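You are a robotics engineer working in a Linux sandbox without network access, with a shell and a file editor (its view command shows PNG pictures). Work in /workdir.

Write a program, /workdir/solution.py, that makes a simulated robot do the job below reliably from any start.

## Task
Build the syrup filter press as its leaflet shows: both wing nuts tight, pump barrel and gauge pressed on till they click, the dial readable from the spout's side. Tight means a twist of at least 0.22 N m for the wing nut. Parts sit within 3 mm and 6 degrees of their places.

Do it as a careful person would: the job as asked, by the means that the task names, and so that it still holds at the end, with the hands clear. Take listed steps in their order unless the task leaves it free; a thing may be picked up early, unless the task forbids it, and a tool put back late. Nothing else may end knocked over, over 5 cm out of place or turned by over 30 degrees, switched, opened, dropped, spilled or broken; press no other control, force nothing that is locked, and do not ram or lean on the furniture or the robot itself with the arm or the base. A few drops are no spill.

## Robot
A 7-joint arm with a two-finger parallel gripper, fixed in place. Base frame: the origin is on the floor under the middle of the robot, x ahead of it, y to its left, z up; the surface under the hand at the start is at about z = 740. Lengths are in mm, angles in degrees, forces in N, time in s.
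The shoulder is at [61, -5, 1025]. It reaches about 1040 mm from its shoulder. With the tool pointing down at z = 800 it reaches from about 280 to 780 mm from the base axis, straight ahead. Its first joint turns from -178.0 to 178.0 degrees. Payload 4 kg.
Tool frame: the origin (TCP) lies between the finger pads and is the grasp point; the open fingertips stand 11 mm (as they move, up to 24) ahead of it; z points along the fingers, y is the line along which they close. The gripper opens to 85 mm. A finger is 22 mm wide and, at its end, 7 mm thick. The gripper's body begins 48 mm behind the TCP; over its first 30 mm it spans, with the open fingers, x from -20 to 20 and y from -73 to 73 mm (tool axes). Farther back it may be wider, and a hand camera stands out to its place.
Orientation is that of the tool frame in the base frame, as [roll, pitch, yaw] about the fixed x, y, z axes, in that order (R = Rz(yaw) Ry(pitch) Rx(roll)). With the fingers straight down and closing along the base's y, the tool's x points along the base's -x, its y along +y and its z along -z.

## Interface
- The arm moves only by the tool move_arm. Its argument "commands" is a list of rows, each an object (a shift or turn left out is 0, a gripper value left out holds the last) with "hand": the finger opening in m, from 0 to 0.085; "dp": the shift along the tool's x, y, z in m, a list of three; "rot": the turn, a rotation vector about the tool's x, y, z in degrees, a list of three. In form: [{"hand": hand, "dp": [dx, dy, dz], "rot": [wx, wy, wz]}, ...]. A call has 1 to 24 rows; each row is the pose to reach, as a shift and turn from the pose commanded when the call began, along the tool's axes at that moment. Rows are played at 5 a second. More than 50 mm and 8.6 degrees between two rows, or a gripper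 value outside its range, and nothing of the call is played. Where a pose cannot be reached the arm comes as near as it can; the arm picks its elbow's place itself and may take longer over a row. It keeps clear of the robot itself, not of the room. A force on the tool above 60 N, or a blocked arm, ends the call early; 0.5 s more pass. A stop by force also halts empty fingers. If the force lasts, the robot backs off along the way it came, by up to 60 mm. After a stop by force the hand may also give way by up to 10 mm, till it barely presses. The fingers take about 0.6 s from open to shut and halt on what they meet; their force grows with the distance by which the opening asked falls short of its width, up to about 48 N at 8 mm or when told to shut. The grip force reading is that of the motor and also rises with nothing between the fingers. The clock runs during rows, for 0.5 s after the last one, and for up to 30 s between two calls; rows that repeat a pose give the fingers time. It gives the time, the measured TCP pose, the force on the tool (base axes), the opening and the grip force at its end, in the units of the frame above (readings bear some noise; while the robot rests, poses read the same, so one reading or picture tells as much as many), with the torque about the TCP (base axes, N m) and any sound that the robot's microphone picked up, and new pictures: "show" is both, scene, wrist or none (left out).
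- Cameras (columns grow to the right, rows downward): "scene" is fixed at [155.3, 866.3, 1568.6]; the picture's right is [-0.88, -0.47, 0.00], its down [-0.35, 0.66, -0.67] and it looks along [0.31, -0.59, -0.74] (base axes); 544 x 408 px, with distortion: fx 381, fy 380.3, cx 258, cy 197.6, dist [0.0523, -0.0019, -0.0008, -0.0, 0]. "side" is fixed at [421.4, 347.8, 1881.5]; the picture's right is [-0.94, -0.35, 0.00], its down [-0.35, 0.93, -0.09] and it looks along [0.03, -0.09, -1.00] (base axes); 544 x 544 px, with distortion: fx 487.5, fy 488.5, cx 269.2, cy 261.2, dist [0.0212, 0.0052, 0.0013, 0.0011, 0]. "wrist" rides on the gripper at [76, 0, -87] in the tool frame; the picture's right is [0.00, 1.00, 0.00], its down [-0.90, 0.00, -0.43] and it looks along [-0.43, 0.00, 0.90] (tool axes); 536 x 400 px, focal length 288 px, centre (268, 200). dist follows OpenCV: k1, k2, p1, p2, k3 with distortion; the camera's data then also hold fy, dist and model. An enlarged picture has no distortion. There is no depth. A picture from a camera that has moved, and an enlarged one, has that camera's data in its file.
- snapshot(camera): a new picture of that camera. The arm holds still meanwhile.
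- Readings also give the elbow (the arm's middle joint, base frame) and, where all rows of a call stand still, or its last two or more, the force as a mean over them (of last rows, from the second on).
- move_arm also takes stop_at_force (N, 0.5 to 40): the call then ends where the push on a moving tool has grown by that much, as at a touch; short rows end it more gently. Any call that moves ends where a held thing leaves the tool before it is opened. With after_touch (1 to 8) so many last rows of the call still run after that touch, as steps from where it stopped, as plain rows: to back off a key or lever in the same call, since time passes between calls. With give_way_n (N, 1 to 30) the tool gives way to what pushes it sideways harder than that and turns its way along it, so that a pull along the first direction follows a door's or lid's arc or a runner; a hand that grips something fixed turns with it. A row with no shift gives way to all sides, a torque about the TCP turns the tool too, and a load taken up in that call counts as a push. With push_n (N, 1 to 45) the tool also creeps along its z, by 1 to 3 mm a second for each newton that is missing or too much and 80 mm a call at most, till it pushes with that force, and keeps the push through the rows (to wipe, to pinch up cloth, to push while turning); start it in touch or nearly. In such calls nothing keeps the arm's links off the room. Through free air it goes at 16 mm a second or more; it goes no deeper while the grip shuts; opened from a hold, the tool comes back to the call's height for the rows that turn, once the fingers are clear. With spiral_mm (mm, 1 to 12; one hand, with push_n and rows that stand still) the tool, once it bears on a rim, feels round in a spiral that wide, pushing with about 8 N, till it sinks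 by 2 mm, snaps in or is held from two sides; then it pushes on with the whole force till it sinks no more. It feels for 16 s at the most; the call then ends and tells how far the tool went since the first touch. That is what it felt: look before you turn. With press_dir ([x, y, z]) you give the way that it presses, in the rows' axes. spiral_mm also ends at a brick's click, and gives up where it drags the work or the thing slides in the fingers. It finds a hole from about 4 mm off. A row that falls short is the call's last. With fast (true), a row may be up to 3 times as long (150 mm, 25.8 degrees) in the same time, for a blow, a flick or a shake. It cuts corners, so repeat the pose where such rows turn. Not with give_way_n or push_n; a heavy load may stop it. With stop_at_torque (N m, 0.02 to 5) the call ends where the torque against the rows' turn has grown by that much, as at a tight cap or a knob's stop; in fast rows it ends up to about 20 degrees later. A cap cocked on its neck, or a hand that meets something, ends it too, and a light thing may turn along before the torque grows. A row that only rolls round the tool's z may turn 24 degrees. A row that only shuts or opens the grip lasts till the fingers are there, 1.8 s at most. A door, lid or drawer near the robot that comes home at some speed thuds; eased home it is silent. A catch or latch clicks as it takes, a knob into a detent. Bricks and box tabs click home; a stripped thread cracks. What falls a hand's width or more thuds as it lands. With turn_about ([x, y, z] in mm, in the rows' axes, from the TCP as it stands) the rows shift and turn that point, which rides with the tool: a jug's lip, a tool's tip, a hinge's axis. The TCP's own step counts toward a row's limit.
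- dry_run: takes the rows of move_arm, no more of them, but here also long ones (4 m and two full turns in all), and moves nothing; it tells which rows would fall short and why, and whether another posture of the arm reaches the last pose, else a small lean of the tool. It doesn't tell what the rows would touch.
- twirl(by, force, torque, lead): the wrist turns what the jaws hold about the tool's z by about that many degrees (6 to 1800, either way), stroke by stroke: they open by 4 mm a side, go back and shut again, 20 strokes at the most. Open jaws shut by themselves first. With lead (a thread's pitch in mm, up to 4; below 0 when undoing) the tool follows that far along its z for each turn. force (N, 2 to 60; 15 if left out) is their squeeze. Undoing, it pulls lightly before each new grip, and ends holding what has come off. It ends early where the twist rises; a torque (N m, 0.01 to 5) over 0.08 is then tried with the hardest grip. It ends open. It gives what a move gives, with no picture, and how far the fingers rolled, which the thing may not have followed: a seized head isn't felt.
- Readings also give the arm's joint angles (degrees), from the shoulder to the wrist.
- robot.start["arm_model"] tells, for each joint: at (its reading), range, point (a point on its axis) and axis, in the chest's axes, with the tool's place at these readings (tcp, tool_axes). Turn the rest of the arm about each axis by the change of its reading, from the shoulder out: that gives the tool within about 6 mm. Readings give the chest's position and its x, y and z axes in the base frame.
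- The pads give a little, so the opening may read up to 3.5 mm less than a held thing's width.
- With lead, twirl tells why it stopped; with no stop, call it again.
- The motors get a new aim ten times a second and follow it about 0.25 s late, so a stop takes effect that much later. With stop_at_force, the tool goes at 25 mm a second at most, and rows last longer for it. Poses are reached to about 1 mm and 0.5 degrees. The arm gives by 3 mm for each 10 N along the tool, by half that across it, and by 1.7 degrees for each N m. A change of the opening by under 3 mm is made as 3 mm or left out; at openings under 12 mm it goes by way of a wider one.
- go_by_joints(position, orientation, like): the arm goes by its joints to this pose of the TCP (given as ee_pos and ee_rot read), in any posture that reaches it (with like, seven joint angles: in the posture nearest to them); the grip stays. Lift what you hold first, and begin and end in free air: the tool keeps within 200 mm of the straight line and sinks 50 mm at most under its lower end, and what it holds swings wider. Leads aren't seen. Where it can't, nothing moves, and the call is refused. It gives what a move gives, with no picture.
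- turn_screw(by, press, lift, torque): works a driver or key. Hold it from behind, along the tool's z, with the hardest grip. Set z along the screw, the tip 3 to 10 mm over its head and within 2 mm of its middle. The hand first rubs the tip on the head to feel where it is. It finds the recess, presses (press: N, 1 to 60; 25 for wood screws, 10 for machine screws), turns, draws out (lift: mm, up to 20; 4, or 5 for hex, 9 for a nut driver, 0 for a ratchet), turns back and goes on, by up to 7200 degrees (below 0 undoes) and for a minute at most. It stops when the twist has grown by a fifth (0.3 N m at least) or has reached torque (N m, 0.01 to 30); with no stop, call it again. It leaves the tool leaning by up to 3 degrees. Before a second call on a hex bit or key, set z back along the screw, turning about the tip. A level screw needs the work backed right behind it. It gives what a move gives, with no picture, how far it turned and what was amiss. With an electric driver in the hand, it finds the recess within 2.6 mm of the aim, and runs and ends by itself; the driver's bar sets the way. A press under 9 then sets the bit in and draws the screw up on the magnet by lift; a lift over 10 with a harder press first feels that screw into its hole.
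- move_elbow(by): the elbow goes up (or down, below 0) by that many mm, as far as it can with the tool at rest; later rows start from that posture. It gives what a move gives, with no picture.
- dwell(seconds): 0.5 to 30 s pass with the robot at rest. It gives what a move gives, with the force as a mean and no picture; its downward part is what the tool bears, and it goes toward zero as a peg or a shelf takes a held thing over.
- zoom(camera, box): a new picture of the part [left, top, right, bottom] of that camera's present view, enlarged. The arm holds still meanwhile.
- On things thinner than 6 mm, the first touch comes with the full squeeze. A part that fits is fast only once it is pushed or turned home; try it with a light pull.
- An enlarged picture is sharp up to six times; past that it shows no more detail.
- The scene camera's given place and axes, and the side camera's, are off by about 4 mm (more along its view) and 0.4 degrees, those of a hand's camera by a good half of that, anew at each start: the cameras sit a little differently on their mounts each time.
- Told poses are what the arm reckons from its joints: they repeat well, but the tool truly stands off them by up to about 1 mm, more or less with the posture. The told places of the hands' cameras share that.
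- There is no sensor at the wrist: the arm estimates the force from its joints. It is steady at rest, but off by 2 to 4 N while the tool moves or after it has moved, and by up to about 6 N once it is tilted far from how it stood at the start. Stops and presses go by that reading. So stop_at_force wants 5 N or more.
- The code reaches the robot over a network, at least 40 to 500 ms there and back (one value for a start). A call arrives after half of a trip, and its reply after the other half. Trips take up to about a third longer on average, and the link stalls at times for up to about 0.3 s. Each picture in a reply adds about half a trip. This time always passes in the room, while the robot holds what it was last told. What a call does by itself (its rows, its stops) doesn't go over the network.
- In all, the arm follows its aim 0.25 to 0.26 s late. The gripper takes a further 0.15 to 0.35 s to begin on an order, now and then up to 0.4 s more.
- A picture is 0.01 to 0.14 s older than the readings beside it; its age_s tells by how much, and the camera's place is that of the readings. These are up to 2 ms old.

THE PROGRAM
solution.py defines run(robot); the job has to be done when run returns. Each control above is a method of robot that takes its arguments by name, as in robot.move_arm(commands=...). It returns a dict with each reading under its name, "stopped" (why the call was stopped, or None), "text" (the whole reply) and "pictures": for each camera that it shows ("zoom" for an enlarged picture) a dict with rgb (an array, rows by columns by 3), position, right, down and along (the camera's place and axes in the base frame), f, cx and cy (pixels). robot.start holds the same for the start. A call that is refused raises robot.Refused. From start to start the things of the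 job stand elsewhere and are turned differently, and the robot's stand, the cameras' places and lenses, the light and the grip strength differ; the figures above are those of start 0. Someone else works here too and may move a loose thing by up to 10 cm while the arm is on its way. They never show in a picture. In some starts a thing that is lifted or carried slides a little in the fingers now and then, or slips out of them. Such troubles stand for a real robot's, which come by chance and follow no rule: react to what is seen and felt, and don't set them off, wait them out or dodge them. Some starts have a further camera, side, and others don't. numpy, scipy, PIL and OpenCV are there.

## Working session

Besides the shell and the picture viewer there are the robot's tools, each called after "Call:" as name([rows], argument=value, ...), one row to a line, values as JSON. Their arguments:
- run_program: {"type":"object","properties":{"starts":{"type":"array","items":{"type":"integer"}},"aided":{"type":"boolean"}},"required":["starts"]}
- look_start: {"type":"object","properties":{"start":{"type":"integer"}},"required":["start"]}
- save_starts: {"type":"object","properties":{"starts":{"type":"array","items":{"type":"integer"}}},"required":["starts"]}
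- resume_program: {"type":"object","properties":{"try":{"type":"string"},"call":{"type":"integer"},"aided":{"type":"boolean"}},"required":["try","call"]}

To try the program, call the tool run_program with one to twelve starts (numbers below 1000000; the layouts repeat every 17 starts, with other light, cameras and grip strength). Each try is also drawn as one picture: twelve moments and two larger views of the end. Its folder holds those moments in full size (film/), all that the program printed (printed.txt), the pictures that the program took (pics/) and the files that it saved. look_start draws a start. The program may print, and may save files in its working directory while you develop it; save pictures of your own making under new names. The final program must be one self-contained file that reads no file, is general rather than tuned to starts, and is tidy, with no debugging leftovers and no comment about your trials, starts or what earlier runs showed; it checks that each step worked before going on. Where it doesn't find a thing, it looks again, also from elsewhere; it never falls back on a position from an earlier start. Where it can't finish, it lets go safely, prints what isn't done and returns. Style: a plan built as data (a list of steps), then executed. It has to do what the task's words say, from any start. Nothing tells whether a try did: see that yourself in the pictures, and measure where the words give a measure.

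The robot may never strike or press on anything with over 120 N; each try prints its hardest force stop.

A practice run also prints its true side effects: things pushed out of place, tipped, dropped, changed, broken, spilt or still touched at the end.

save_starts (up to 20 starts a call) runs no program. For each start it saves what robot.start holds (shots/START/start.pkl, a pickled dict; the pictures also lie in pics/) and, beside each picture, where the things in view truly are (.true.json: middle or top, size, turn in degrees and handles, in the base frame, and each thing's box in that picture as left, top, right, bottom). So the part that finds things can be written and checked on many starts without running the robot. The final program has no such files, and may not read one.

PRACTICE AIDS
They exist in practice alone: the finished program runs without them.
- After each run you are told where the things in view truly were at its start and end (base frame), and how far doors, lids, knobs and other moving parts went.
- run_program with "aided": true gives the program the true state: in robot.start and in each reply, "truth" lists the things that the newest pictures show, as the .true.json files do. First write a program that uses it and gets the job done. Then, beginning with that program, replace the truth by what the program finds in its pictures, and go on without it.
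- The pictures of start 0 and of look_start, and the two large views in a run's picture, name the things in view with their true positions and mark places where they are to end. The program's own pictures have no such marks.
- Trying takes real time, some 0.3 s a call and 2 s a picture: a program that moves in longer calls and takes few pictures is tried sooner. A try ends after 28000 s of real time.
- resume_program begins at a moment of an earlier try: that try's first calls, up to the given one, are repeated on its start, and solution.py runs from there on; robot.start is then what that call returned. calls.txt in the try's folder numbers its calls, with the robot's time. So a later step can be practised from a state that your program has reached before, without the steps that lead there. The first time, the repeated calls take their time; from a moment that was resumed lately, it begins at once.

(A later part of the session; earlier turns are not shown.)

View /workdir/v/all_scene_0.png

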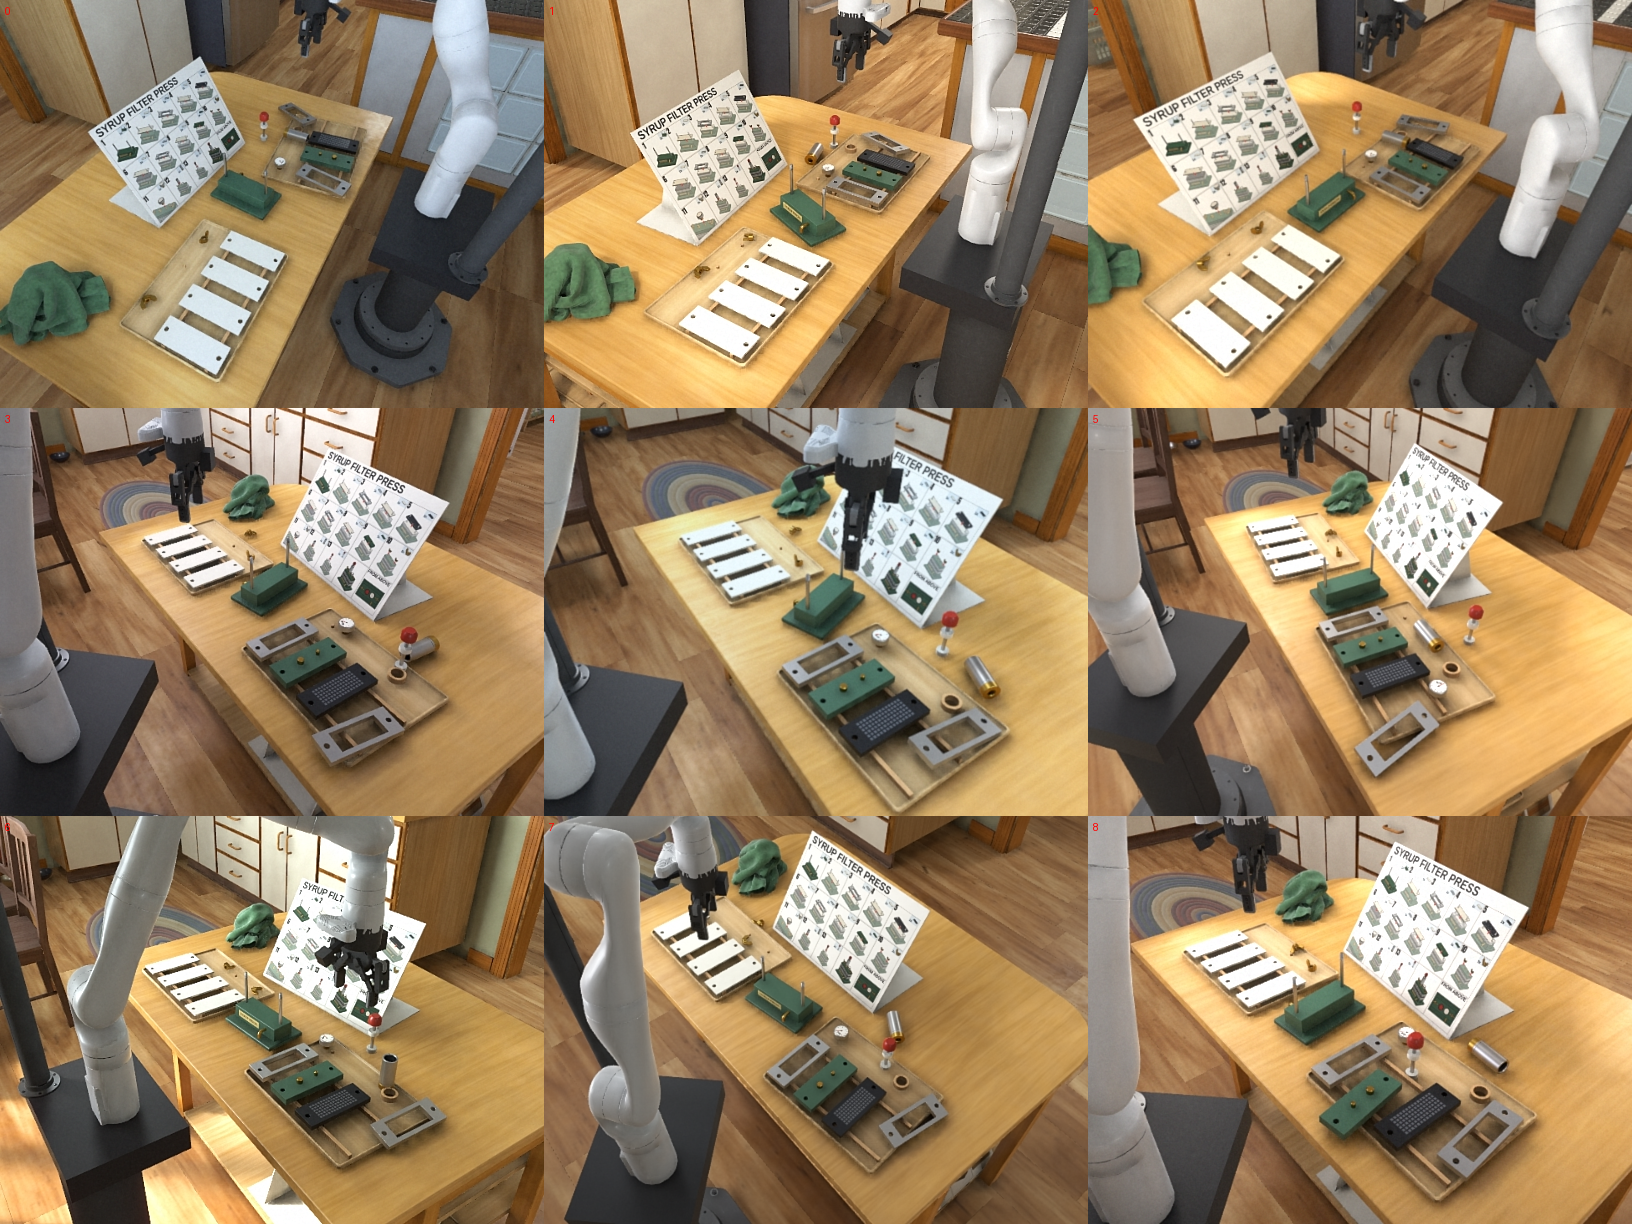

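View /workdir/v/all_scene_1.png

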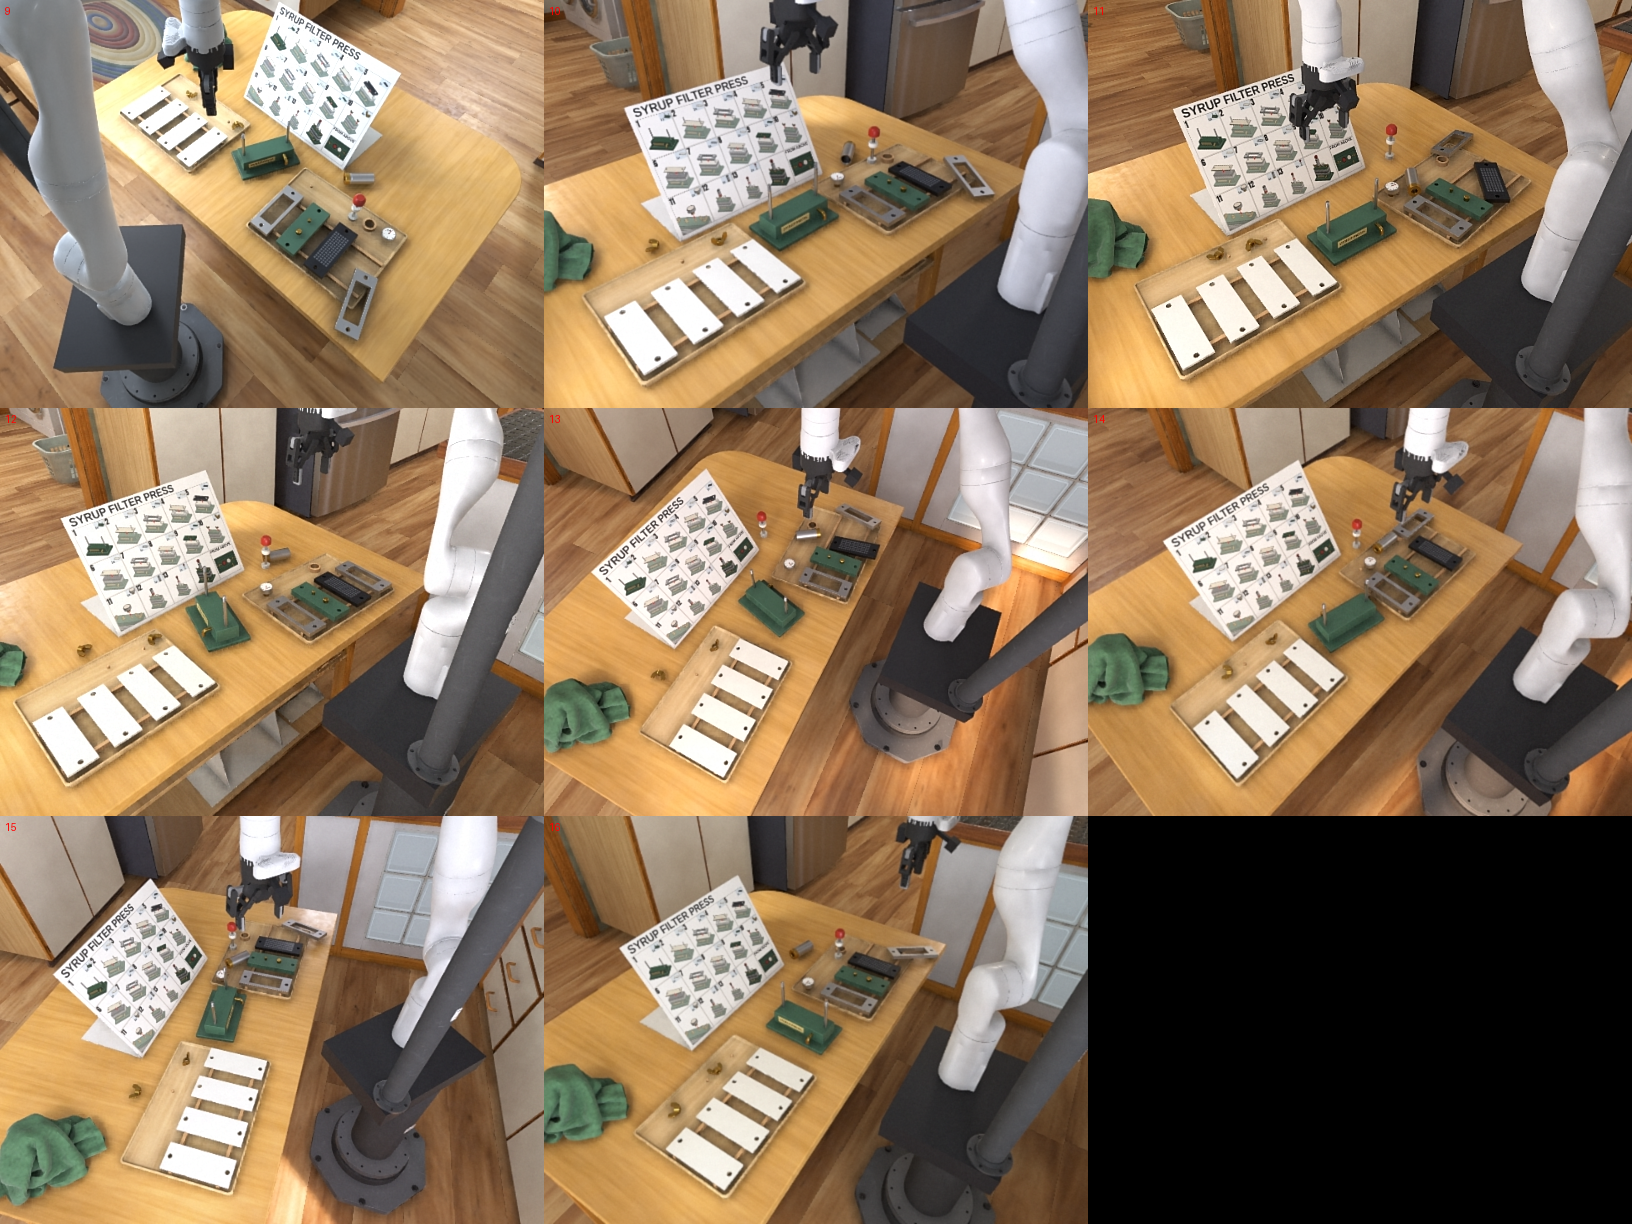

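View /workdir/v/all_side_0.png

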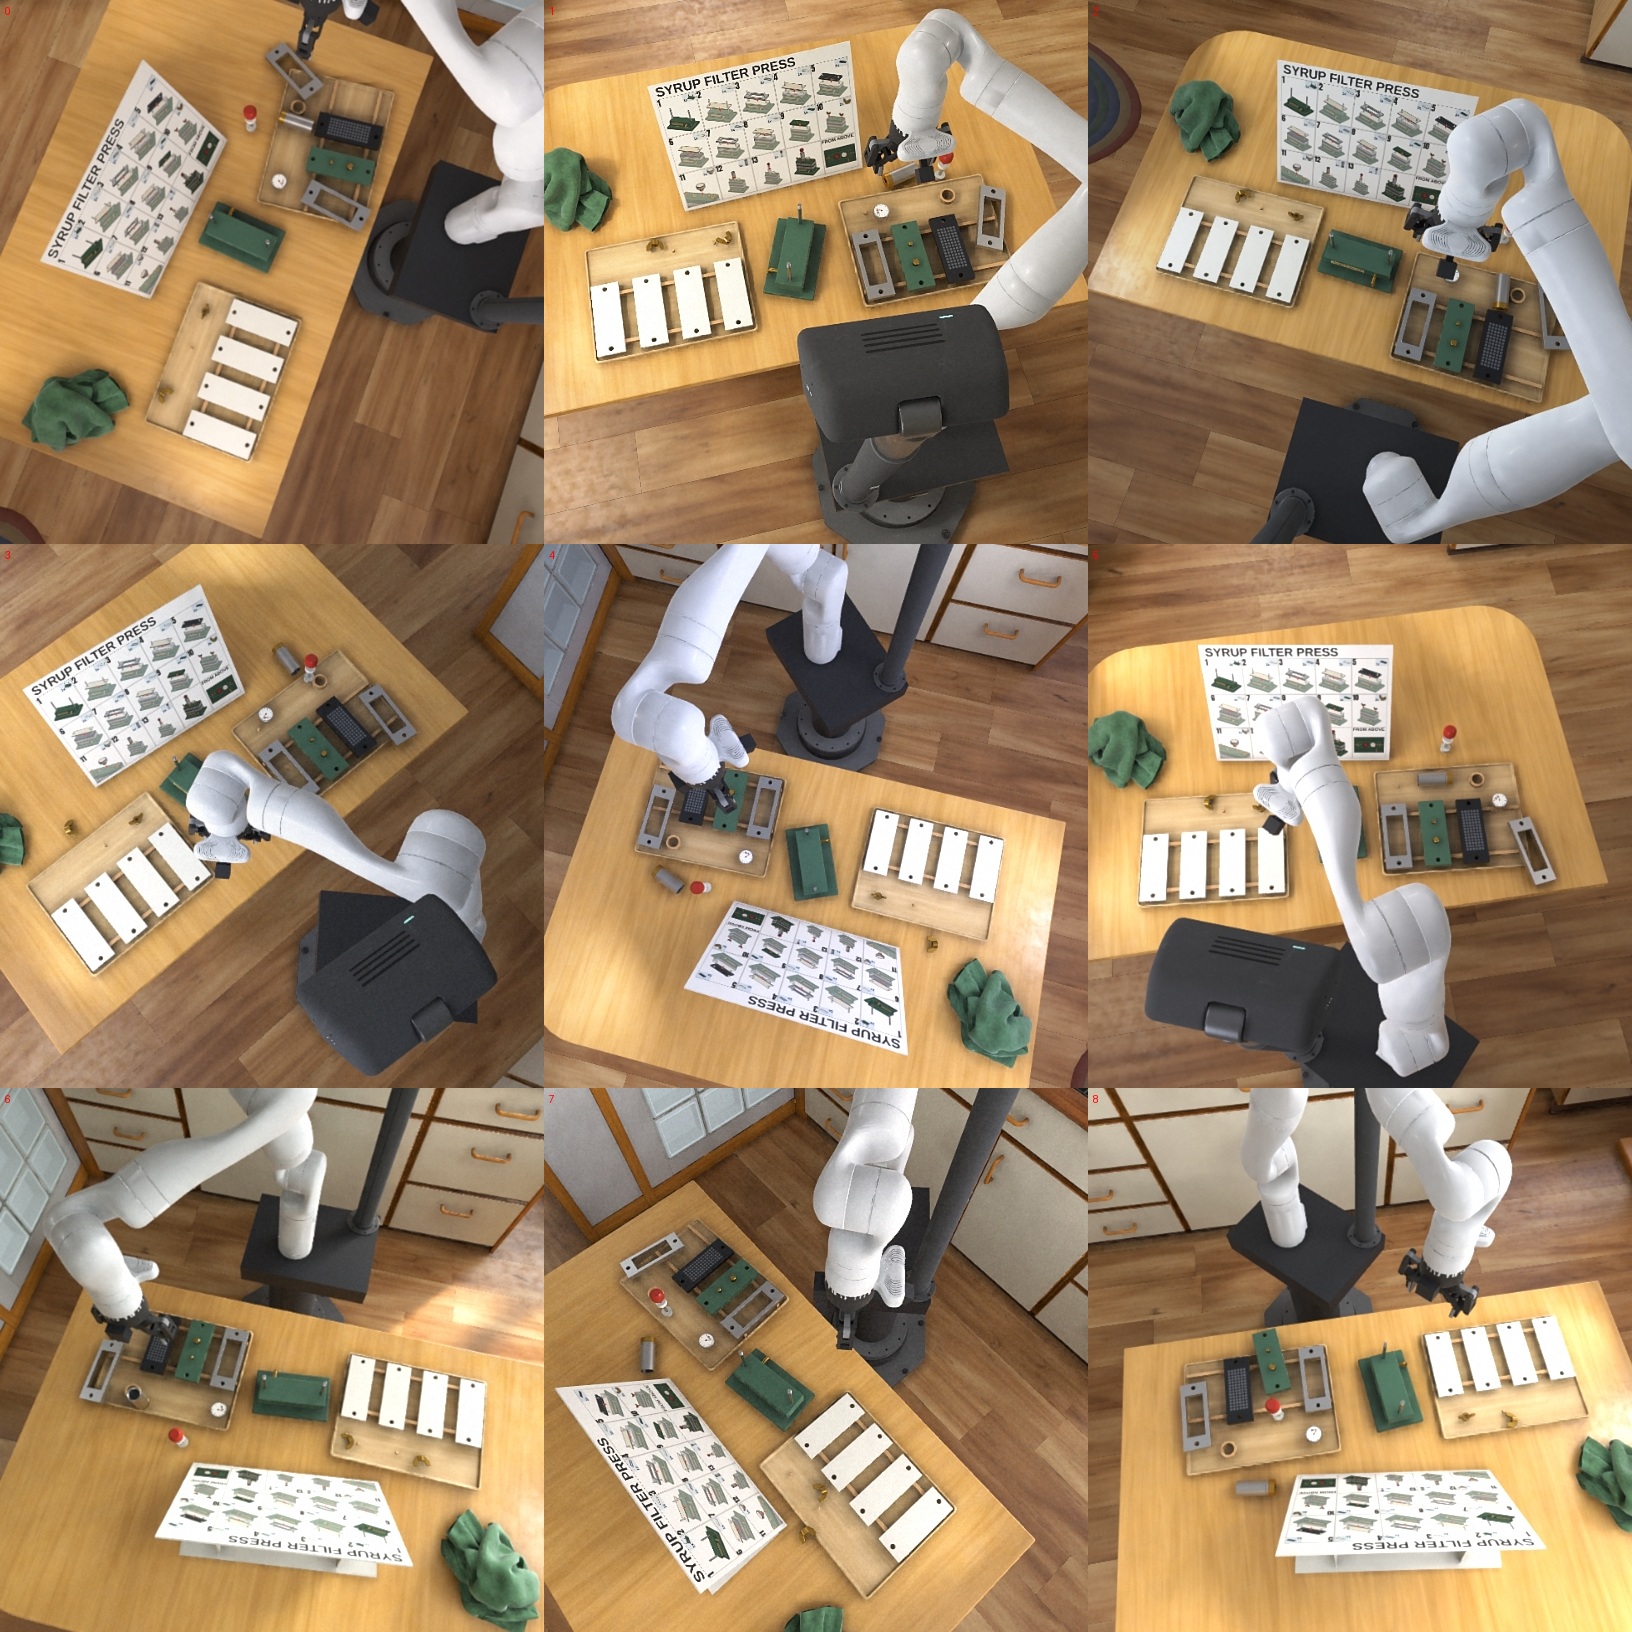

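View /workdir/v/all_side_1.png

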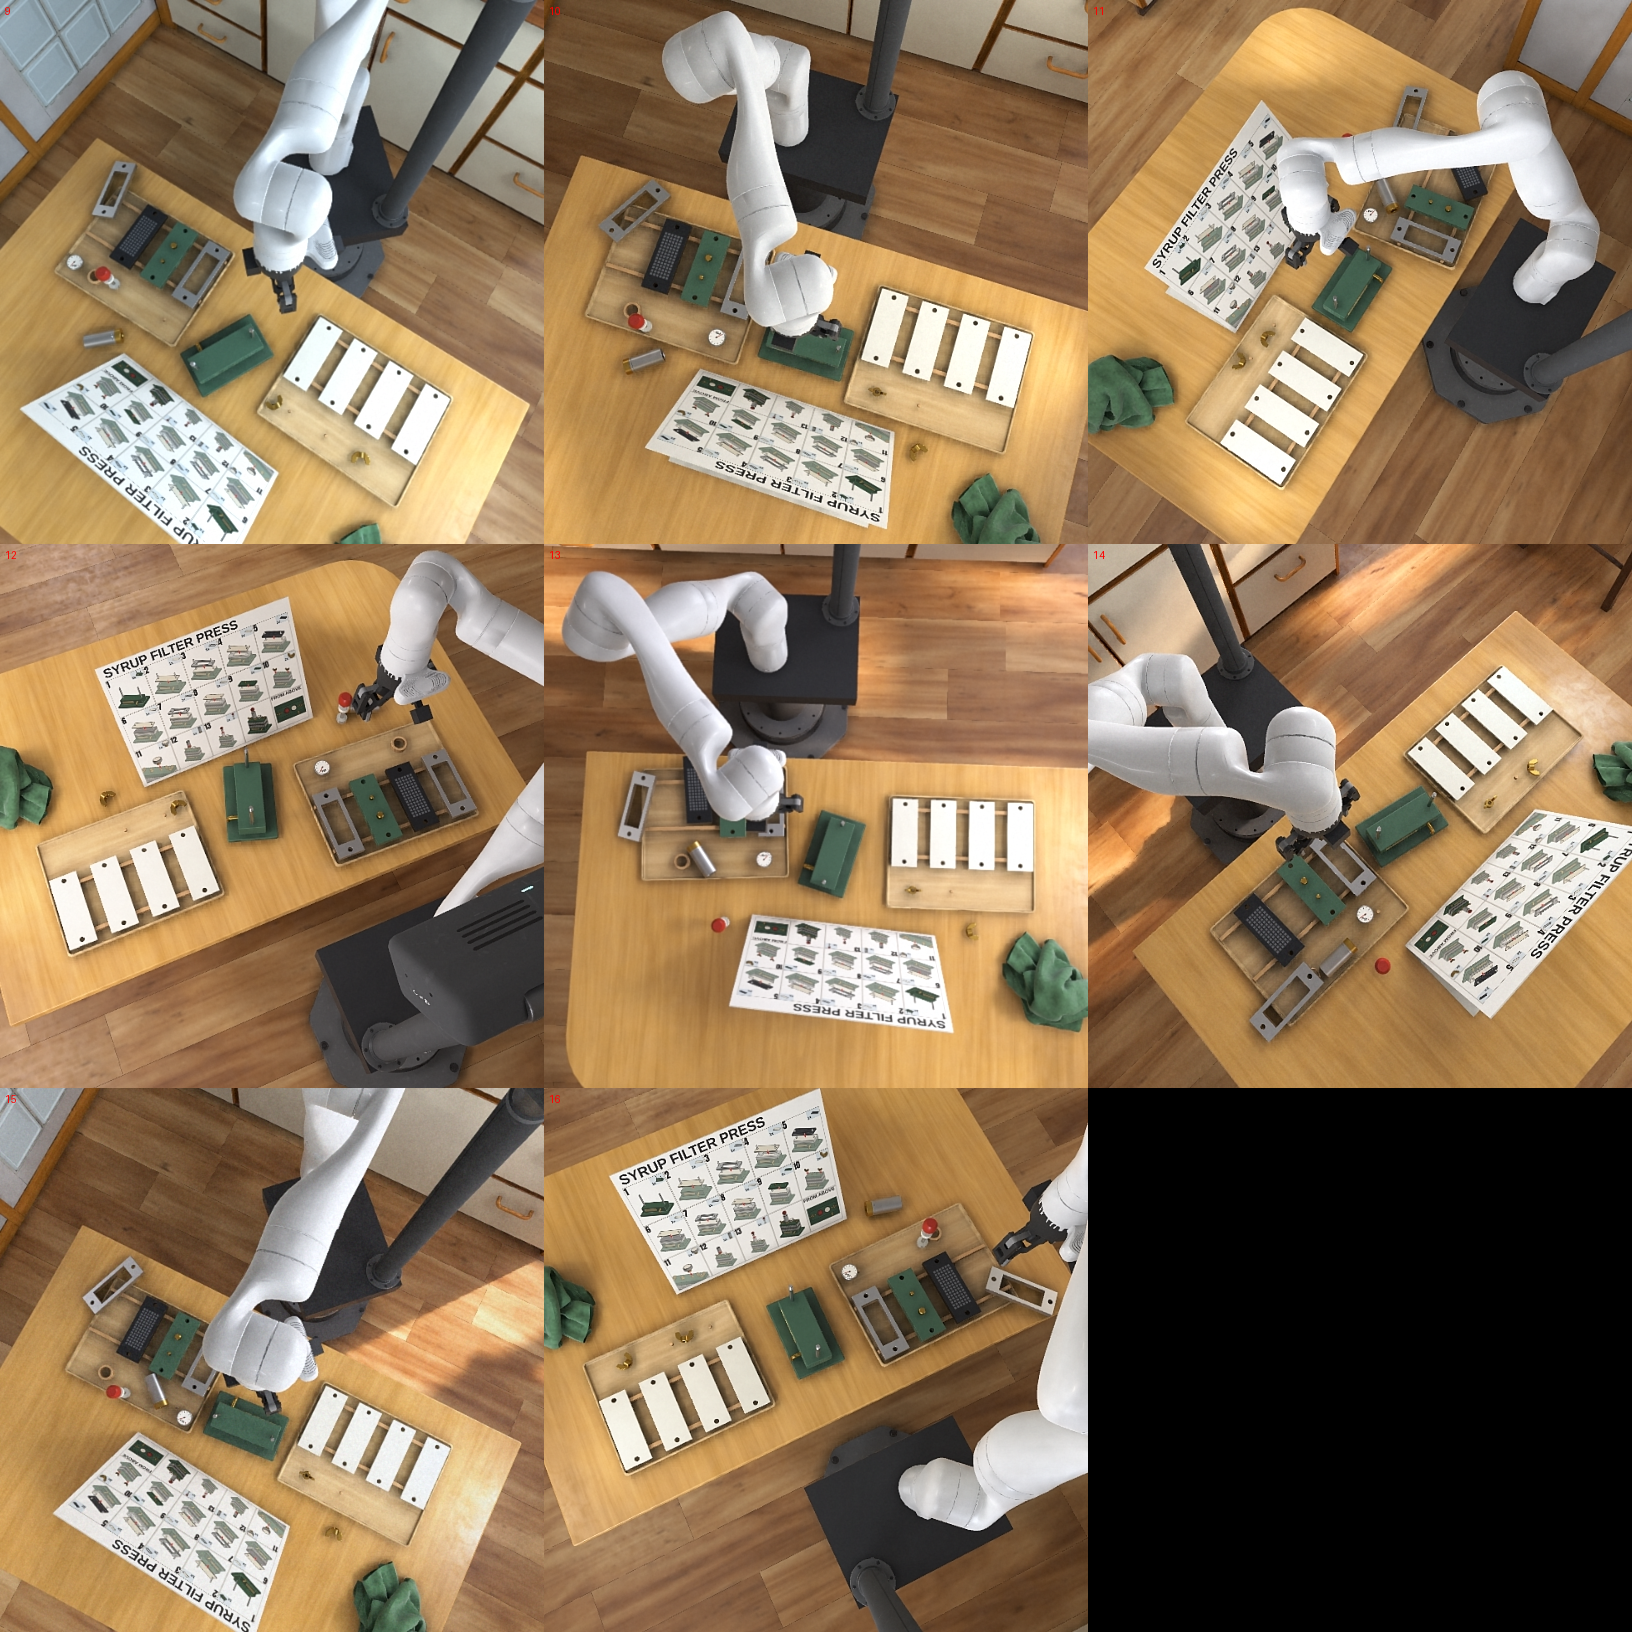

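```bash
cd /workdir && cat > tab.py <<'E'
import json,glob,pickle,sys
from collections import defaultdict
T=defaultdict(list)
for i in range(17):
    seen={}
    for f in glob.glob(f'shots/{i}/pics/*.true.json'):
        for t in json.load(open(f))['things']:
            seen[(t['name'],tuple(t.get('centre',[])))]=t
    for t in seen.values(): T[t['name']].append((i,t))
for n,l in T.items():
    print(n,l[0][1]['size'])
    if n=='filter pad':
        for i in range(17):
            print('  ',i,[([int(x) for x in t['centre']],int(t['yaw']),t['tilt']) for j,t in l if j==i])
        continue
    for i,t in l:
        print('  ',i,[int(x) for x in t['centre']],int(t['yaw']),t['tilt'],[int(x) for x in t['foot_top_z']],{k:v for k,v in t.items() if k not in('name','centre','size','yaw','tilt','foot_top_z','box')} or '', t['size'] if t['size']!=l[0][1]['size'] else '')
for i in range(17):
    d=pickle.load(open(f'shots/{i}/start.pkl','rb'))
    print(i,d['ee_pos'],d['ee_rot'],d['joint angles'],d['chest position'],round(d['pictures']['wrist']['f']),[k for k in d['pictures']['wrist'] if k in('dist',)])
E
python3 tab.py
```

```text
filter press stand [180.0, 110.0, 138.0]
   0 [541, 213, 809] -4 0 [740, 878]  
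   1 [434, 187, 809] 158 0 [740, 878]  
   2 [493, 177, 809] -92 0 [740, 878]  
   3 [365, 502, 809] -123 0 [740, 878]  
   4 [383, 489, 809] -113 0 [740, 878]  
   5 [369, 394, 809] -136 0 [740, 878]  
   6 [481, 81, 809] -83 0 [740, 878]  
   7 [279, 462, 809] -35 0 [740, 878]  
   8 [261, 471, 809] -130 0 [740, 878]  
   9 [395, 430, 809] 18 0 [740, 878]  
   10 [509, 186, 809] -89 0 [740, 878]  
   11 [406, 236, 809] -90 0 [740, 878]  
   12 [516, 220, 809] 162 0 [740, 878]  
   13 [532, 168, 809] -16 0 [740, 878]  
   14 [510, 178, 809] 79 0 [740, 878]  
   15 [384, 422, 809] -40 0 [740, 878]  
   16 [457, 74, 809] 178 0 [740, 878]  
filter pad [155.0, 58.0, 5.0]
   0 [([428, 647, 760], 0, 0), ([428, 559, 760], 0, 0), ([428, 471, 760], 0, 0), ([428, 383, 760], 0, 0)]
   1 [([378, 597, 760], 0, 0), ([378, 509, 760], 0, 0), ([378, 421, 760], 0, 0), ([378, 333, 760], 0, 0)]
   2 [([428, 597, 760], 0, 0), ([428, 509, 760], 0, 0), ([428, 421, 760], 0, 0), ([428, 333, 760], 0, 0)]
   3 [([22, 725, 760], 45, 0), ([84, 663, 760], 45, 0), ([146, 600, 760], 45, 0), ([208, 538, 760], 45, 0)]
   4 [([22, 725, 760], 45, 0), ([84, 663, 760], 45, 0), ([146, 600, 760], 45, 0), ([208, 538, 760], 45, 0)]
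   5 [([33, 664, 760], 40, 0), ([90, 597, 760], 40, 0), ([147, 529, 760], 40, 0), ([204, 462, 760], 40, 0)]
   6 [([428, 497, 760], 0, 0), ([428, 409, 760], 0, 0), ([428, 321, 760], 0, 0), ([428, 233, 760], 0, 0)]
   7 [([-49, 725, 760], 45, 0), ([13, 663, 760], 45, 0), ([76, 600, 760], 45, 0), ([138, 538, 760], 45, 0)]
   8 [([-49, 725, 760], 45, 0), ([13, 663, 760], 45, 0), ([76, 600, 760], 45, 0), ([138, 538, 760], 45, 0)]
   9 [([22, 654, 760], 45, 0), ([84, 592, 760], 45, 0), ([146, 530, 760], 45, 0), ([209, 467, 760], 45, 0)]
   10 [([428, 597, 760], 0, 0), ([428, 509, 760], 0, 0), ([428, 421, 760], 0, 0), ([428, 333, 760], 0, 0)]
   11 [([378, 647, 760], 0, 0), ([378, 559, 760], 0, 0), ([378, 471, 760], 0, 0), ([378, 383, 760], 0, 0)]
   12 [([428, 647, 760], 0, 0), ([428, 559, 760], 0, 0), ([428, 471, 760], 0, 0), ([428, 383, 760], 0, 0)]
   13 [([478, 597, 760], 0, 0), ([478, 509, 760], 0, 0), ([478, 421, 760], 0, 0), ([478, 333, 760], 0, 0)]
   14 [([478, 597, 760], 0, 0), ([478, 509, 760], 0, 0), ([478, 421, 760], 0, 0), ([478, 333, 760], 0, 0)]
   15 [([22, 654, 760], 45, 0), ([84, 592, 760], 45, 0), ([146, 530, 760], 45, 0), ([209, 467, 760], 45, 0)]
   16 [([428, 497, 760], 0, 0), ([428, 409, 760], 0, 0), ([428, 321, 760], 0, 0), ([428, 233, 760], 0, 0)]
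open frame [155.0, 58.0, 12.0]
   0 [361, 69, 764] -8 0 [758, 770]  
   0 [566, -205, 757] -31 8 [740, 775]  
   1 [378, 27, 764] 0 0 [758, 770]  
   1 [432, -257, 761] -22 9 [746, 775]  
   2 [379, 19, 764] -1 0 [758, 770]  
   2 [481, -274, 761] 13 3 [751, 772]  
   3 [425, 310, 764] 44 0 [758, 770]  
   3 [586, 88, 763] -142 4 [752, 775]  
   4 [415, 312, 764] 47 0 [758, 770]  
   4 [660, 191, 762] -136 7 [746, 778]  
   5 [418, 265, 764] 41 0 [758, 770]  
   5 [576, -2, 758] -125 16 [740, 776]  
   6 [430, -85, 764] 0 0 [758, 770]  
   6 [528, -378, 760] -1 11 [748, 772]  
   7 [339, 276, 764] 51 0 [758, 770]  
   7 [606, 145, 760] -141 10 [747, 773]  
   8 [346, 315, 764] 45 0 [758, 770]  
   8 [572, 154, 764] -132 4 [752, 776]  
   9 [419, 240, 764] 47 0 [758, 770]  
   9 [589, -16, 758] 63 13 [740, 776]  
   10 [424, 25, 764] 0 0 [758, 770]  
   10 [350, -250, 761] 155 11 [740, 782]  
   11 [322, 50, 764] 10 0 [758, 770]  
   11 [529, -219, 756] -74 8 [740, 771]  
   12 [391, 65, 764] -2 0 [758, 770]  
   12 [383, -198, 764] -2 0 [758, 770]  
   13 [420, 23, 764] 3 0 [758, 770]  
   13 [438, -285, 760] -12 17 [740, 781]  
   14 [478, 27, 764] 0 0 [758, 770]  
   14 [608, -245, 761] 93 6 [747, 775]  
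   15 [425, 251, 764] 45 0 [758, 770]  
   15 [586, 0, 760] -157 12 [743, 778]  
   16 [404, -79, 764] 1 0 [758, 770]  
   16 [336, -389, 757] 43 9 [740, 775]  
waffle plate [155.0, 58.0, 12.0]
   0 [393, -110, 764] 7 0 [758, 770]  
   1 [378, -149, 764] 0 0 [758, 770]  
   2 [376, -157, 764] -1 0 [758, 770]  
   3 [548, 183, 764] 44 0 [758, 770]  
   4 [545, 193, 764] 47 0 [758, 770]  
   5 [533, 132, 764] 41 0 [758, 770]  
   6 [430, -261, 764] 0 0 [758, 770]  
   7 [475, 164, 764] 51 0 [758, 770]  
   8 [470, 191, 764] 45 0 [758, 770]  
   9 [547, 119, 764] 47 0 [758, 770]  
   10 [423, -151, 764] 0 0 [758, 770]  
   11 [337, -156, 764] 142 0 [758, 770]  
   12 [385, -110, 764] -2 0 [758, 770]  
   13 [394, -148, 762] -175 7 [746, 778]  
   14 [479, -180, 764] -178 0 [758, 770]  
   15 [549, 127, 764] 45 0 [758, 770]  
   16 [408, -255, 764] 1 0 [758, 770]  
head plate [155.0, 58.0, 27.0]
   0 [383, -23, 771] 7 0 [758, 785]  
   1 [378, -61, 771] 0 0 [758, 785]  
   2 [377, -69, 771] -1 0 [758, 785]  
   3 [486, 247, 771] 44 0 [758, 785]  
   4 [480, 253, 771] 47 0 [758, 785]  
   5 [476, 199, 771] 41 0 [758, 785]  
   6 [430, -173, 771] 0 0 [758, 785]  
   7 [407, 220, 771] 51 0 [758, 785]  
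   8 [373, 208, 771] -127 0 [758, 785]  
   9 [483, 180, 771] 47 0 [758, 785]  
   10 [423, -63, 771] 0 0 [758, 785]  
   11 [337, -36, 771] 10 0 [758, 785]  
   12 [388, -23, 771] -2 0 [758, 785]  
   13 [425, -65, 771] 3 0 [758, 785]  
   14 [478, -61, 771] 0 0 [758, 785]  
   15 [487, 189, 771] 45 0 [758, 785]  
   16 [406, -167, 771] 1 0 [758, 785]  
pump plunger [30.0, 30.0, 104.0]
   0 [616, -47, 792] 84 0 [740, 844]  
   1 [566, -181, 792] -87 0 [740, 844]  
   2 [635, -138, 792] 60 0 [740, 844]  
   3 [672, 279, 799] 122 0 [747, 851]  
   4 [641, 408, 792] -105 0 [740, 844]  
   5 [682, 303, 792] -53 0 [740, 844]  
   6 [647, -143, 792] -167 0 [740, 844]  
   7 [545, 291, 798] -141 0 [746, 850]  
   8 [461, 301, 798] -64 0 [746, 850]  
   9 [619, 219, 798] -162 0 [746, 850]  
   10 [575, -144, 798] 13 0 [746, 850]  
   11 [596, -40, 792] 20 0 [740, 844]  
   12 [629, -56, 792] 83 0 [740, 844]  
   13 [696, -75, 792] -142 0 [740, 844]  
   14 [688, -60, 792] -41 0 [740, 844]  
   15 [635, 258, 798] -34 0 [746, 850]  
   16 [531, -253, 798] -115 0 [746, 850]  
wing nut [38.0, 18.0, 23.0]
   0 [576, 612, 755] -111 90 [746, 764]  
   0 [558, 405, 757] -90 0 [746, 769]  
   1 [526, 481, 755] -95 90 [746, 764]  
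   1 [510, 328, 755] 122 90 [740, 769]  
   2 [575, 498, 755] -49 90 [746, 764]  
   2 [558, 355, 757] -90 0 [746, 769]  
   3 [253, 795, 749] 29 90 [740, 758]  
   3 [285, 646, 757] -45 0 [746, 769]  
   4 [234, 808, 749] 57 90 [740, 758]  
   4 [285, 646, 757] -45 0 [746, 769]  
   5 [227, 670, 755] 31 90 [746, 764]  
   5 [289, 563, 757] -50 0 [746, 769]  
   6 [565, 399, 755] 106 90 [746, 764]  
   6 [558, 230, 755] 32 90 [746, 764]  
   7 [171, 761, 750] -140 92 [734, 767]  
   7 [148, 678, 755] 118 90 [746, 764]  
   8 [161, 733, 755] 29 90 [740, 769]  
   8 [214, 646, 757] -45 0 [746, 769]  
   9 [161, 694, 755] 160 90 [746, 764]  
   9 [312, 553, 755] 16 90 [746, 764]  
   10 [645, 466, 749] 142 90 [740, 758]  
   10 [558, 355, 757] -90 0 [746, 769]  
   11 [523, 514, 755] 104 90 [746, 764]  
   11 [503, 438, 755] -86 90 [746, 764]  
   12 [647, 510, 749] -57 90 [740, 758]  
   12 [564, 372, 755] -67 90 [746, 764]  
   13 [697, 492, 749] -167 90 [740, 758]  
   13 [608, 355, 757] -90 0 [746, 769]  
   14 [619, 489, 755] 139 90 [746, 764]  
   14 [608, 355, 757] -90 0 [746, 769]  
   15 [266, 719, 749] 145 90 [740, 758]  
   15 [285, 575, 757] -45 0 [746, 769]  
   16 [561, 447, 755] 125 90 [746, 764]  
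   16 [560, 313, 755] 73 90 [746, 764]  
pump barrel [34.0, 33.0, 80.0]
   0 [517, -88, 762] -88 90 [745, 780]  
   1 [582, -92, 756] 13 90 [740, 773]  
   2 [501, -154, 762] 95 90 [745, 780]  
   3 [714, 337, 756] -51 90 [740, 773]  
   4 [710, 343, 756] -157 90 [740, 773]  
   5 [591, 275, 762] -141 90 [745, 780]  
   6 [580, -263, 786] 163 0 [746, 826]  
   7 [568, 405, 756] -171 90 [740, 773]  
   8 [610, 363, 756] 38 90 [740, 773]  
   9 [655, 340, 756] 89 90 [740, 773]  
   10 [644, -121, 756] -143 90 [740, 773]  
   11 [456, 4, 762] 54 90 [746, 779]  
   12 [638, -110, 756] -22 90 [739, 774]  
   13 [555, -130, 762] 126 90 [745, 780]  
   14 [618, -113, 762] -1 90 [746, 779]  
   15 [561, 278, 762] 4 90 [741, 783]  
   16 [647, -212, 756] -14 90 [740, 773]  
pressure gauge [36.0, 36.0, 29.0]
   0 [504, 63, 760] -83 0 [746, 775]  
   1 [494, -21, 760] -170 0 [746, 775]  
   2 [508, -35, 760] -115 0 [746, 775]  
   3 [559, 374, 760] -73 0 [746, 775]  
   4 [516, 397, 760] -43 0 [746, 775]  
   5 [631, 122, 760] -179 0 [746, 775]  
   6 [560, -78, 760] -142 0 [746, 775]  
   7 [434, 366, 760] -39 0 [746, 775]  
   8 [450, 395, 760] -45 0 [746, 775]  
   9 [697, 155, 760] 175 0 [746, 775]  
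   10 [554, 8, 760] -90 0 [746, 775]  
   11 [462, 70, 760] 35 0 [746, 775]  
   12 [520, 44, 760] -92 0 [746, 775]  
   13 [551, 13, 760] -87 0 [746, 775]  
   14 [594, -15, 760] 36 0 [746, 775]  
   15 [514, 359, 760] 131 0 [746, 775]  
   16 [533, -69, 760] -141 0 [746, 775]  
press plate tray [340.0, 260.0, 20.0]
   0 [430, -61, 750] -83 0 [740, 760]  
   1 [420, -105, 750] -90 0 [740, 760]  
   2 [418, -114, 750] -91 0 [740, 760]  
   4 [541, 254, 750] -43 0 [740, 760]  
   6 [472, -218, 750] -90 0 [740, 760]  
   10 [465, -107, 750] -90 0 [740, 760]  
   12 [429, -68, 750] -92 0 [740, 760]  
   13 [469, -107, 750] -87 0 [740, 760]  
   14 [520, -105, 750] -90 0 [740, 760]  
   15 [548, 187, 750] -45 0 [740, 760]  
   16 [449, -210, 750] -89 0 [740, 760]  
filter press leaflet [420.0, 193.0, 265.0]
   1 [709, 202, 873] -87 0 [740, 1005]  
   2 [745, 225, 873] -87 0 [740, 1005]  
   5 [524, 621, 873] -53 0 [740, 1005]  
   8 [487, 640, 873] -52 0 [740, 1005]  
   9 [546, 599, 873] -47 0 [740, 1005]  
   10 [720, 202, 873] -90 0 [740, 1005]  
   11 [679, 263, 873] -87 0 [740, 1005]  
   13 [789, 191, 873] -94 0 [740, 1005]  
   14 [788, 214, 873] -89 0 [740, 1005]  
   15 [568, 577, 873] -49 0 [740, 1005]  
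filter pad tray [340.0, 260.0, 18.0]
   3 [145, 661, 749] -45 0 [740, 758]  
   5 [151, 590, 749] -50 0 [740, 758]  
   7 [74, 661, 749] -45 0 [740, 758]  
   8 [74, 661, 749] -45 0 [740, 758]  
   9 [145, 590, 749] -45 0 [740, 758]  
   11 [420, 515, 749] -90 0 [740, 758]  
0 [521.6, -153.2, 1038.5] [-180.0, 0.1, 179.9] [6.4, 27.9, 41.2, 76.9, -18.2, 81.7, -146.0] [-0.2, 0.1, 1024.7] 288 []
1 [437.9, -18.4, 1069.6] [-180.0, 0.1, 179.9] [120.5, -41.3, 78.0, 93.3, 40.5, 95.3, 138.2] [0.1, -0.1, 1024.8] 288 []
2 [458.9, 23.1, 1083.8] [180.0, 0.0, 179.9] [-45.4, 38.2, -91.4, 84.2, 38.4, 95.5, 137.9] [-0.0, 0.0, 1024.8] 288 []
3 [212.7, 407.9, 1009.9] [179.9, 0.0, 180.0] [68.5, 19.2, -1.2, 89.9, 0.4, 70.8, 110.3] [-0.1, -0.1, 1024.7] 288 []
4 [464.8, 281.7, 1045.6] [180.0, 0.1, -180.0] [28.1, 26.3, -10.9, 72.9, 4.9, 81.2, 141.4] [-0.0, -0.2, 1024.8] 288 []
5 [267.2, 373.8, 1083.7] [-180.0, 0.0, 180.0] [59.8, 15.9, -1.4, 80.7, 0.4, 83.4, 118.8] [-0.1, -0.2, 1024.8] 288 []
6 [495.0, -224.4, 1000.4] [180.0, 0.0, -180.0] [-6.2, 28.7, 34.4, 81.2, -16.3, 75.1, -138.6] [-0.1, 0.0, 1024.8] 288 []
7 [128.3, 416.9, 1062.2] [180.0, 0.0, -180.0] [78.0, 15.8, -3.4, 84.9, 0.9, 79.3, 98.6] [0.0, -0.0, 1024.9] 288 []
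8 [148.7, 467.1, 1025.5] [179.9, 0.1, 179.9] [81.4, 23.7, 3.6, 80.1, -1.4, 76.1, 102.1] [-0.0, -0.0, 1024.9] 288 []
9 [268.8, 362.0, 1060.4] [-180.0, 0.0, 180.0] [59.4, 15.1, -0.6, 86.2, 0.2, 78.7, 120.0] [-0.1, -0.1, 1024.8] 288 []
10 [510.3, 172.6, 1092.1] [180.0, 0.0, -180.0] [-2.1, 28.6, -41.3, 67.1, 18.4, 90.5, 144.7] [-0.2, -0.1, 1024.9] 288 []
11 [481.5, 253.3, 997.8] [179.9, 0.0, 179.9] [17.2, 28.9, -22.2, 79.5, 10.9, 73.6, 139.9] [-0.2, 0.0, 1025.0] 288 []
12 [459.0, -34.1, 1085.1] [-180.0, 0.1, 179.9] [122.6, -42.8, 78.9, 87.1, 42.6, 99.6, 141.1] [0.1, 0.0, 1024.8] 288 []
13 [459.1, 31.6, 1090.8] [-180.0, 0.1, 179.9] [-44.1, 36.9, -90.2, 83.0, 37.2, 95.6, 138.1] [0.0, -0.0, 1024.7] 288 []
14 [460.1, 10.9, 1062.2] [179.9, 0.0, 179.9] [-47.1, 42.6, -94.9, 87.5, 42.6, 95.1, 135.0] [0.1, 0.1, 1024.7] 288 []
15 [314.6, 335.6, 1099.5] [180.0, 0.0, 180.0] [57.8, 14.7, 7.1, 79.5, -1.8, 85.9, 129.2] [-0.0, 0.1, 1024.8] 288 []
16 [357.0, -289.5, 1051.9] [179.9, 0.2, 180.0] [-42.8, 14.8, 2.4, 88.1, -0.8, 77.0, -134.7] [-0.1, 0.1, 1024.8] 288 []
```

```bash
cd /workdir && cat > solution.py <<'E'
import numpy as np
from scipy.spatial.transform import Rotation as Rot
def run(robot):
    r=robot.start
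    # camera looks at leaflet
    def pose(p,yaw,pitch):
        R=Rot.from_euler('z',yaw,degrees=True)*Rot.from_euler('y',-pitch,degrees=True)*Rot.from_matrix(np.diag([-1,1,-1.]))
        return dict(position=list(p),orientation=list(R.as_euler('xyz',degrees=True)))
    r=robot.go_by_joints(**pose([500,215,1060],0,25))
    print(r['text'])
    r=robot.snapshot(camera='wrist')
    print(r['text'])
    for y in (0,100,200):
      for x in (60,200,340):
        r=robot.zoom(camera='wrist',box=[x,y,x+160,y+120])
    print(r['text'], {k:(v if k!='rgb' else v.shape) for k,v in r['pictures']['zoom'].items()})
E
```

```text
(no output)
```

Call:
run_program(starts=[0], aided=true)

```text
start 0: the program ran to its end; ended at 15 s after 11 calls; force stops 0; side effects: none; picture: runs/002_start0/film.png
truly, at the start (base frame, mm): filter press stand middle [541.0, 213.0, 809.0], turned -4.0 degrees; filter pad middle [428.0, 647.0, 760.0], turned 0.0 degrees; open frame middle [361.0, 69.0, 764.0], turned -8.0 degrees; filter pad middle [428.0, 559.0, 760.0], turned 0.0 degrees; waffle plate middle [393.0, -110.0, 764.0], turned 7.0 degrees; filter pad middle [428.0, 471.0, 760.0], turned 0.0 degrees; open frame middle [566.0, -205.0, 757.0], turned -31.0 degrees; filter pad middle [428.0, 383.0, 760.0], turned 0.0 degrees; head plate middle [383.0, -23.0, 771.0], turned 7.0 degrees; pump plunger middle [616.0, -47.0, 792.0], turned 84.0 degrees; wing nut middle [576.0, 612.0, 755.0], turned -111.0 degrees; wing nut middle [558.0, 405.0, 757.0], turned -90.0 degrees; pump barrel middle [517.0, -88.0, 762.0], turned -88.0 degrees; pressure gauge middle [504.0, 63.0, 760.0], turned -83.0 degrees; press plate tray middle [430.0, -61.0, 750.0], turned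 -83.0 degrees
truly, at the end (base frame, mm): filter press stand middle [541.0, 213.0, 809.0], turned -4.0 degrees; filter pad middle [428.0, 647.0, 760.0], turned 0.0 degrees; open frame middle [361.0, 69.0, 764.0], turned -8.0 degrees; filter pad middle [428.0, 559.0, 760.0], turned 0.0 degrees; waffle plate middle [393.0, -110.0, 764.0], turned 7.0 degrees; filter pad middle [428.0, 471.0, 760.0], turned 0.0 degrees; open frame middle [566.0, -205.0, 757.0], turned -31.0 degrees; filter pad middle [428.0, 383.0, 760.0], turned 0.0 degrees; head plate middle [383.0, -23.0, 771.0], turned 7.0 degrees; pump plunger middle [616.0, -47.0, 792.0], turned 84.0 degrees; wing nut middle [576.0, 612.0, 755.0], turned -111.0 degrees; wing nut middle [558.0, 405.0, 757.0], turned -90.0 degrees; pump barrel middle [517.0, -88.0, 762.0], turned -88.0 degrees; pressure gauge middle [504.0, 63.0, 760.0], turned -83.0 degrees; filter press leaflet middle [770.0, 207.0, 873.0], turned -94.0 degrees; press plate tray middle [430.0, -61.0, 750.0], turned -83.0 degrees
clock: 14.4
ee_pos: [500.4, 215.3, 1060.4]
ee_rot: [180.0, 24.9, -180.0]
contact_force: [1.7, -1.0, 1.7]
wrist_torque: [0.15, 0.19, 0.12]
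width: 85.2
finger_force: 0.1
joint angles: [4.9, 14.1, -37.2, 96.2, 29.6, 56.0, 126.8]
elbow: [159.1, 2.1, 1434.0]
chest position: [-0.2, 0.1, 1024.7]
chest axes: [[1.0, 0.0, 0.0], [0.0, 1.0, 0.0], [0.0, 0.0, 1.0]]
taken
3.33 times; it has an f, cx and cy of its own {'position': array([ 396.6,  215.9, 1107.6]), 'right': array([ 0.0019,  1.    , -0.0017]), 'down': array([6.377e-01, 2.000e-04, 7.703e-01]), 'along': array([ 0.7703, -0.0025, -0.6377]), 'f': 961.4, 'cx': -238.7, 'cy': 0.0, 'age_s': 0.1, 'rgb': (400, 536, 3)}
```

```bash
cd /workdir && ls -R runs/002_start0; cat runs/002_start0/calls.txt; cat > mont.py <<'E'
import sys
from PIL import Image, ImageDraw
def mont(files,out,cols=3,scale=1.0,label=True):
    ims=[Image.open(f).convert('RGB') for f in files]
    ims=[i.resize((int(i.width*scale),int(i.height*scale)),Image.LANCZOS) if scale!=1 else i for i in ims]
    w=max(i.width for i in ims);h=max(i.height for i in ims)
    rows=(len(ims)+cols-1)//cols
    M=Image.new('RGB',(w*cols,h*rows))
    for k,im in enumerate(ims):
        if label: ImageDraw.Draw(im).text((5,5),'/'.join(files[k].split('/')[-3:]),fill='red')
        M.paste(im,((k%cols)*w,(k//cols)*h))
    M.save(out)
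if __name__=='__main__':
    mont(sys.argv[4:],sys.argv[1],int(sys.argv[2]),float(sys.argv[3]))
E
python3 mont.py v/m.png 3 1 runs/002_start0/pics/*zoom*.png
```

```text
runs/002_start0:
calls.txt
film
film.png
pics
printed.txt
solution.py

runs/002_start0/film:
00_0s.png
01_0s.png
02_0s.png
03_14s.png
04_14s.png
05_14s.png
06_14s.png
07_14s.png
08_14s.png
09_15s.png
10_15s.png
11_15s.png

runs/002_start0/pics:
000_scene.json
000_scene.png
000_side.json
000_side.png
000_wrist.json
000_wrist.png
003_wrist.json
003_wrist.png
004_zoom.json
004_zoom.png
005_zoom.json
005_zoom.png
006_zoom.json
006_zoom.png
007_zoom.json
007_zoom.png
008_zoom.json
008_zoom.png
009_zoom.json
009_zoom.png
010_zoom.json
010_zoom.png
011_zoom.json
011_zoom.png
012_zoom.json
012_zoom.png
1 14.4 s go_by_joints
2 14.5 s snapshot
3 14.6 s zoom
4 14.7 s zoom
5 14.8 s zoom
6 14.8 s zoom
7 14.9 s zoom
8 15.0 s zoom
9 15.1 s zoom
10 15.2 s zoom
11 15.3 s zoom
```

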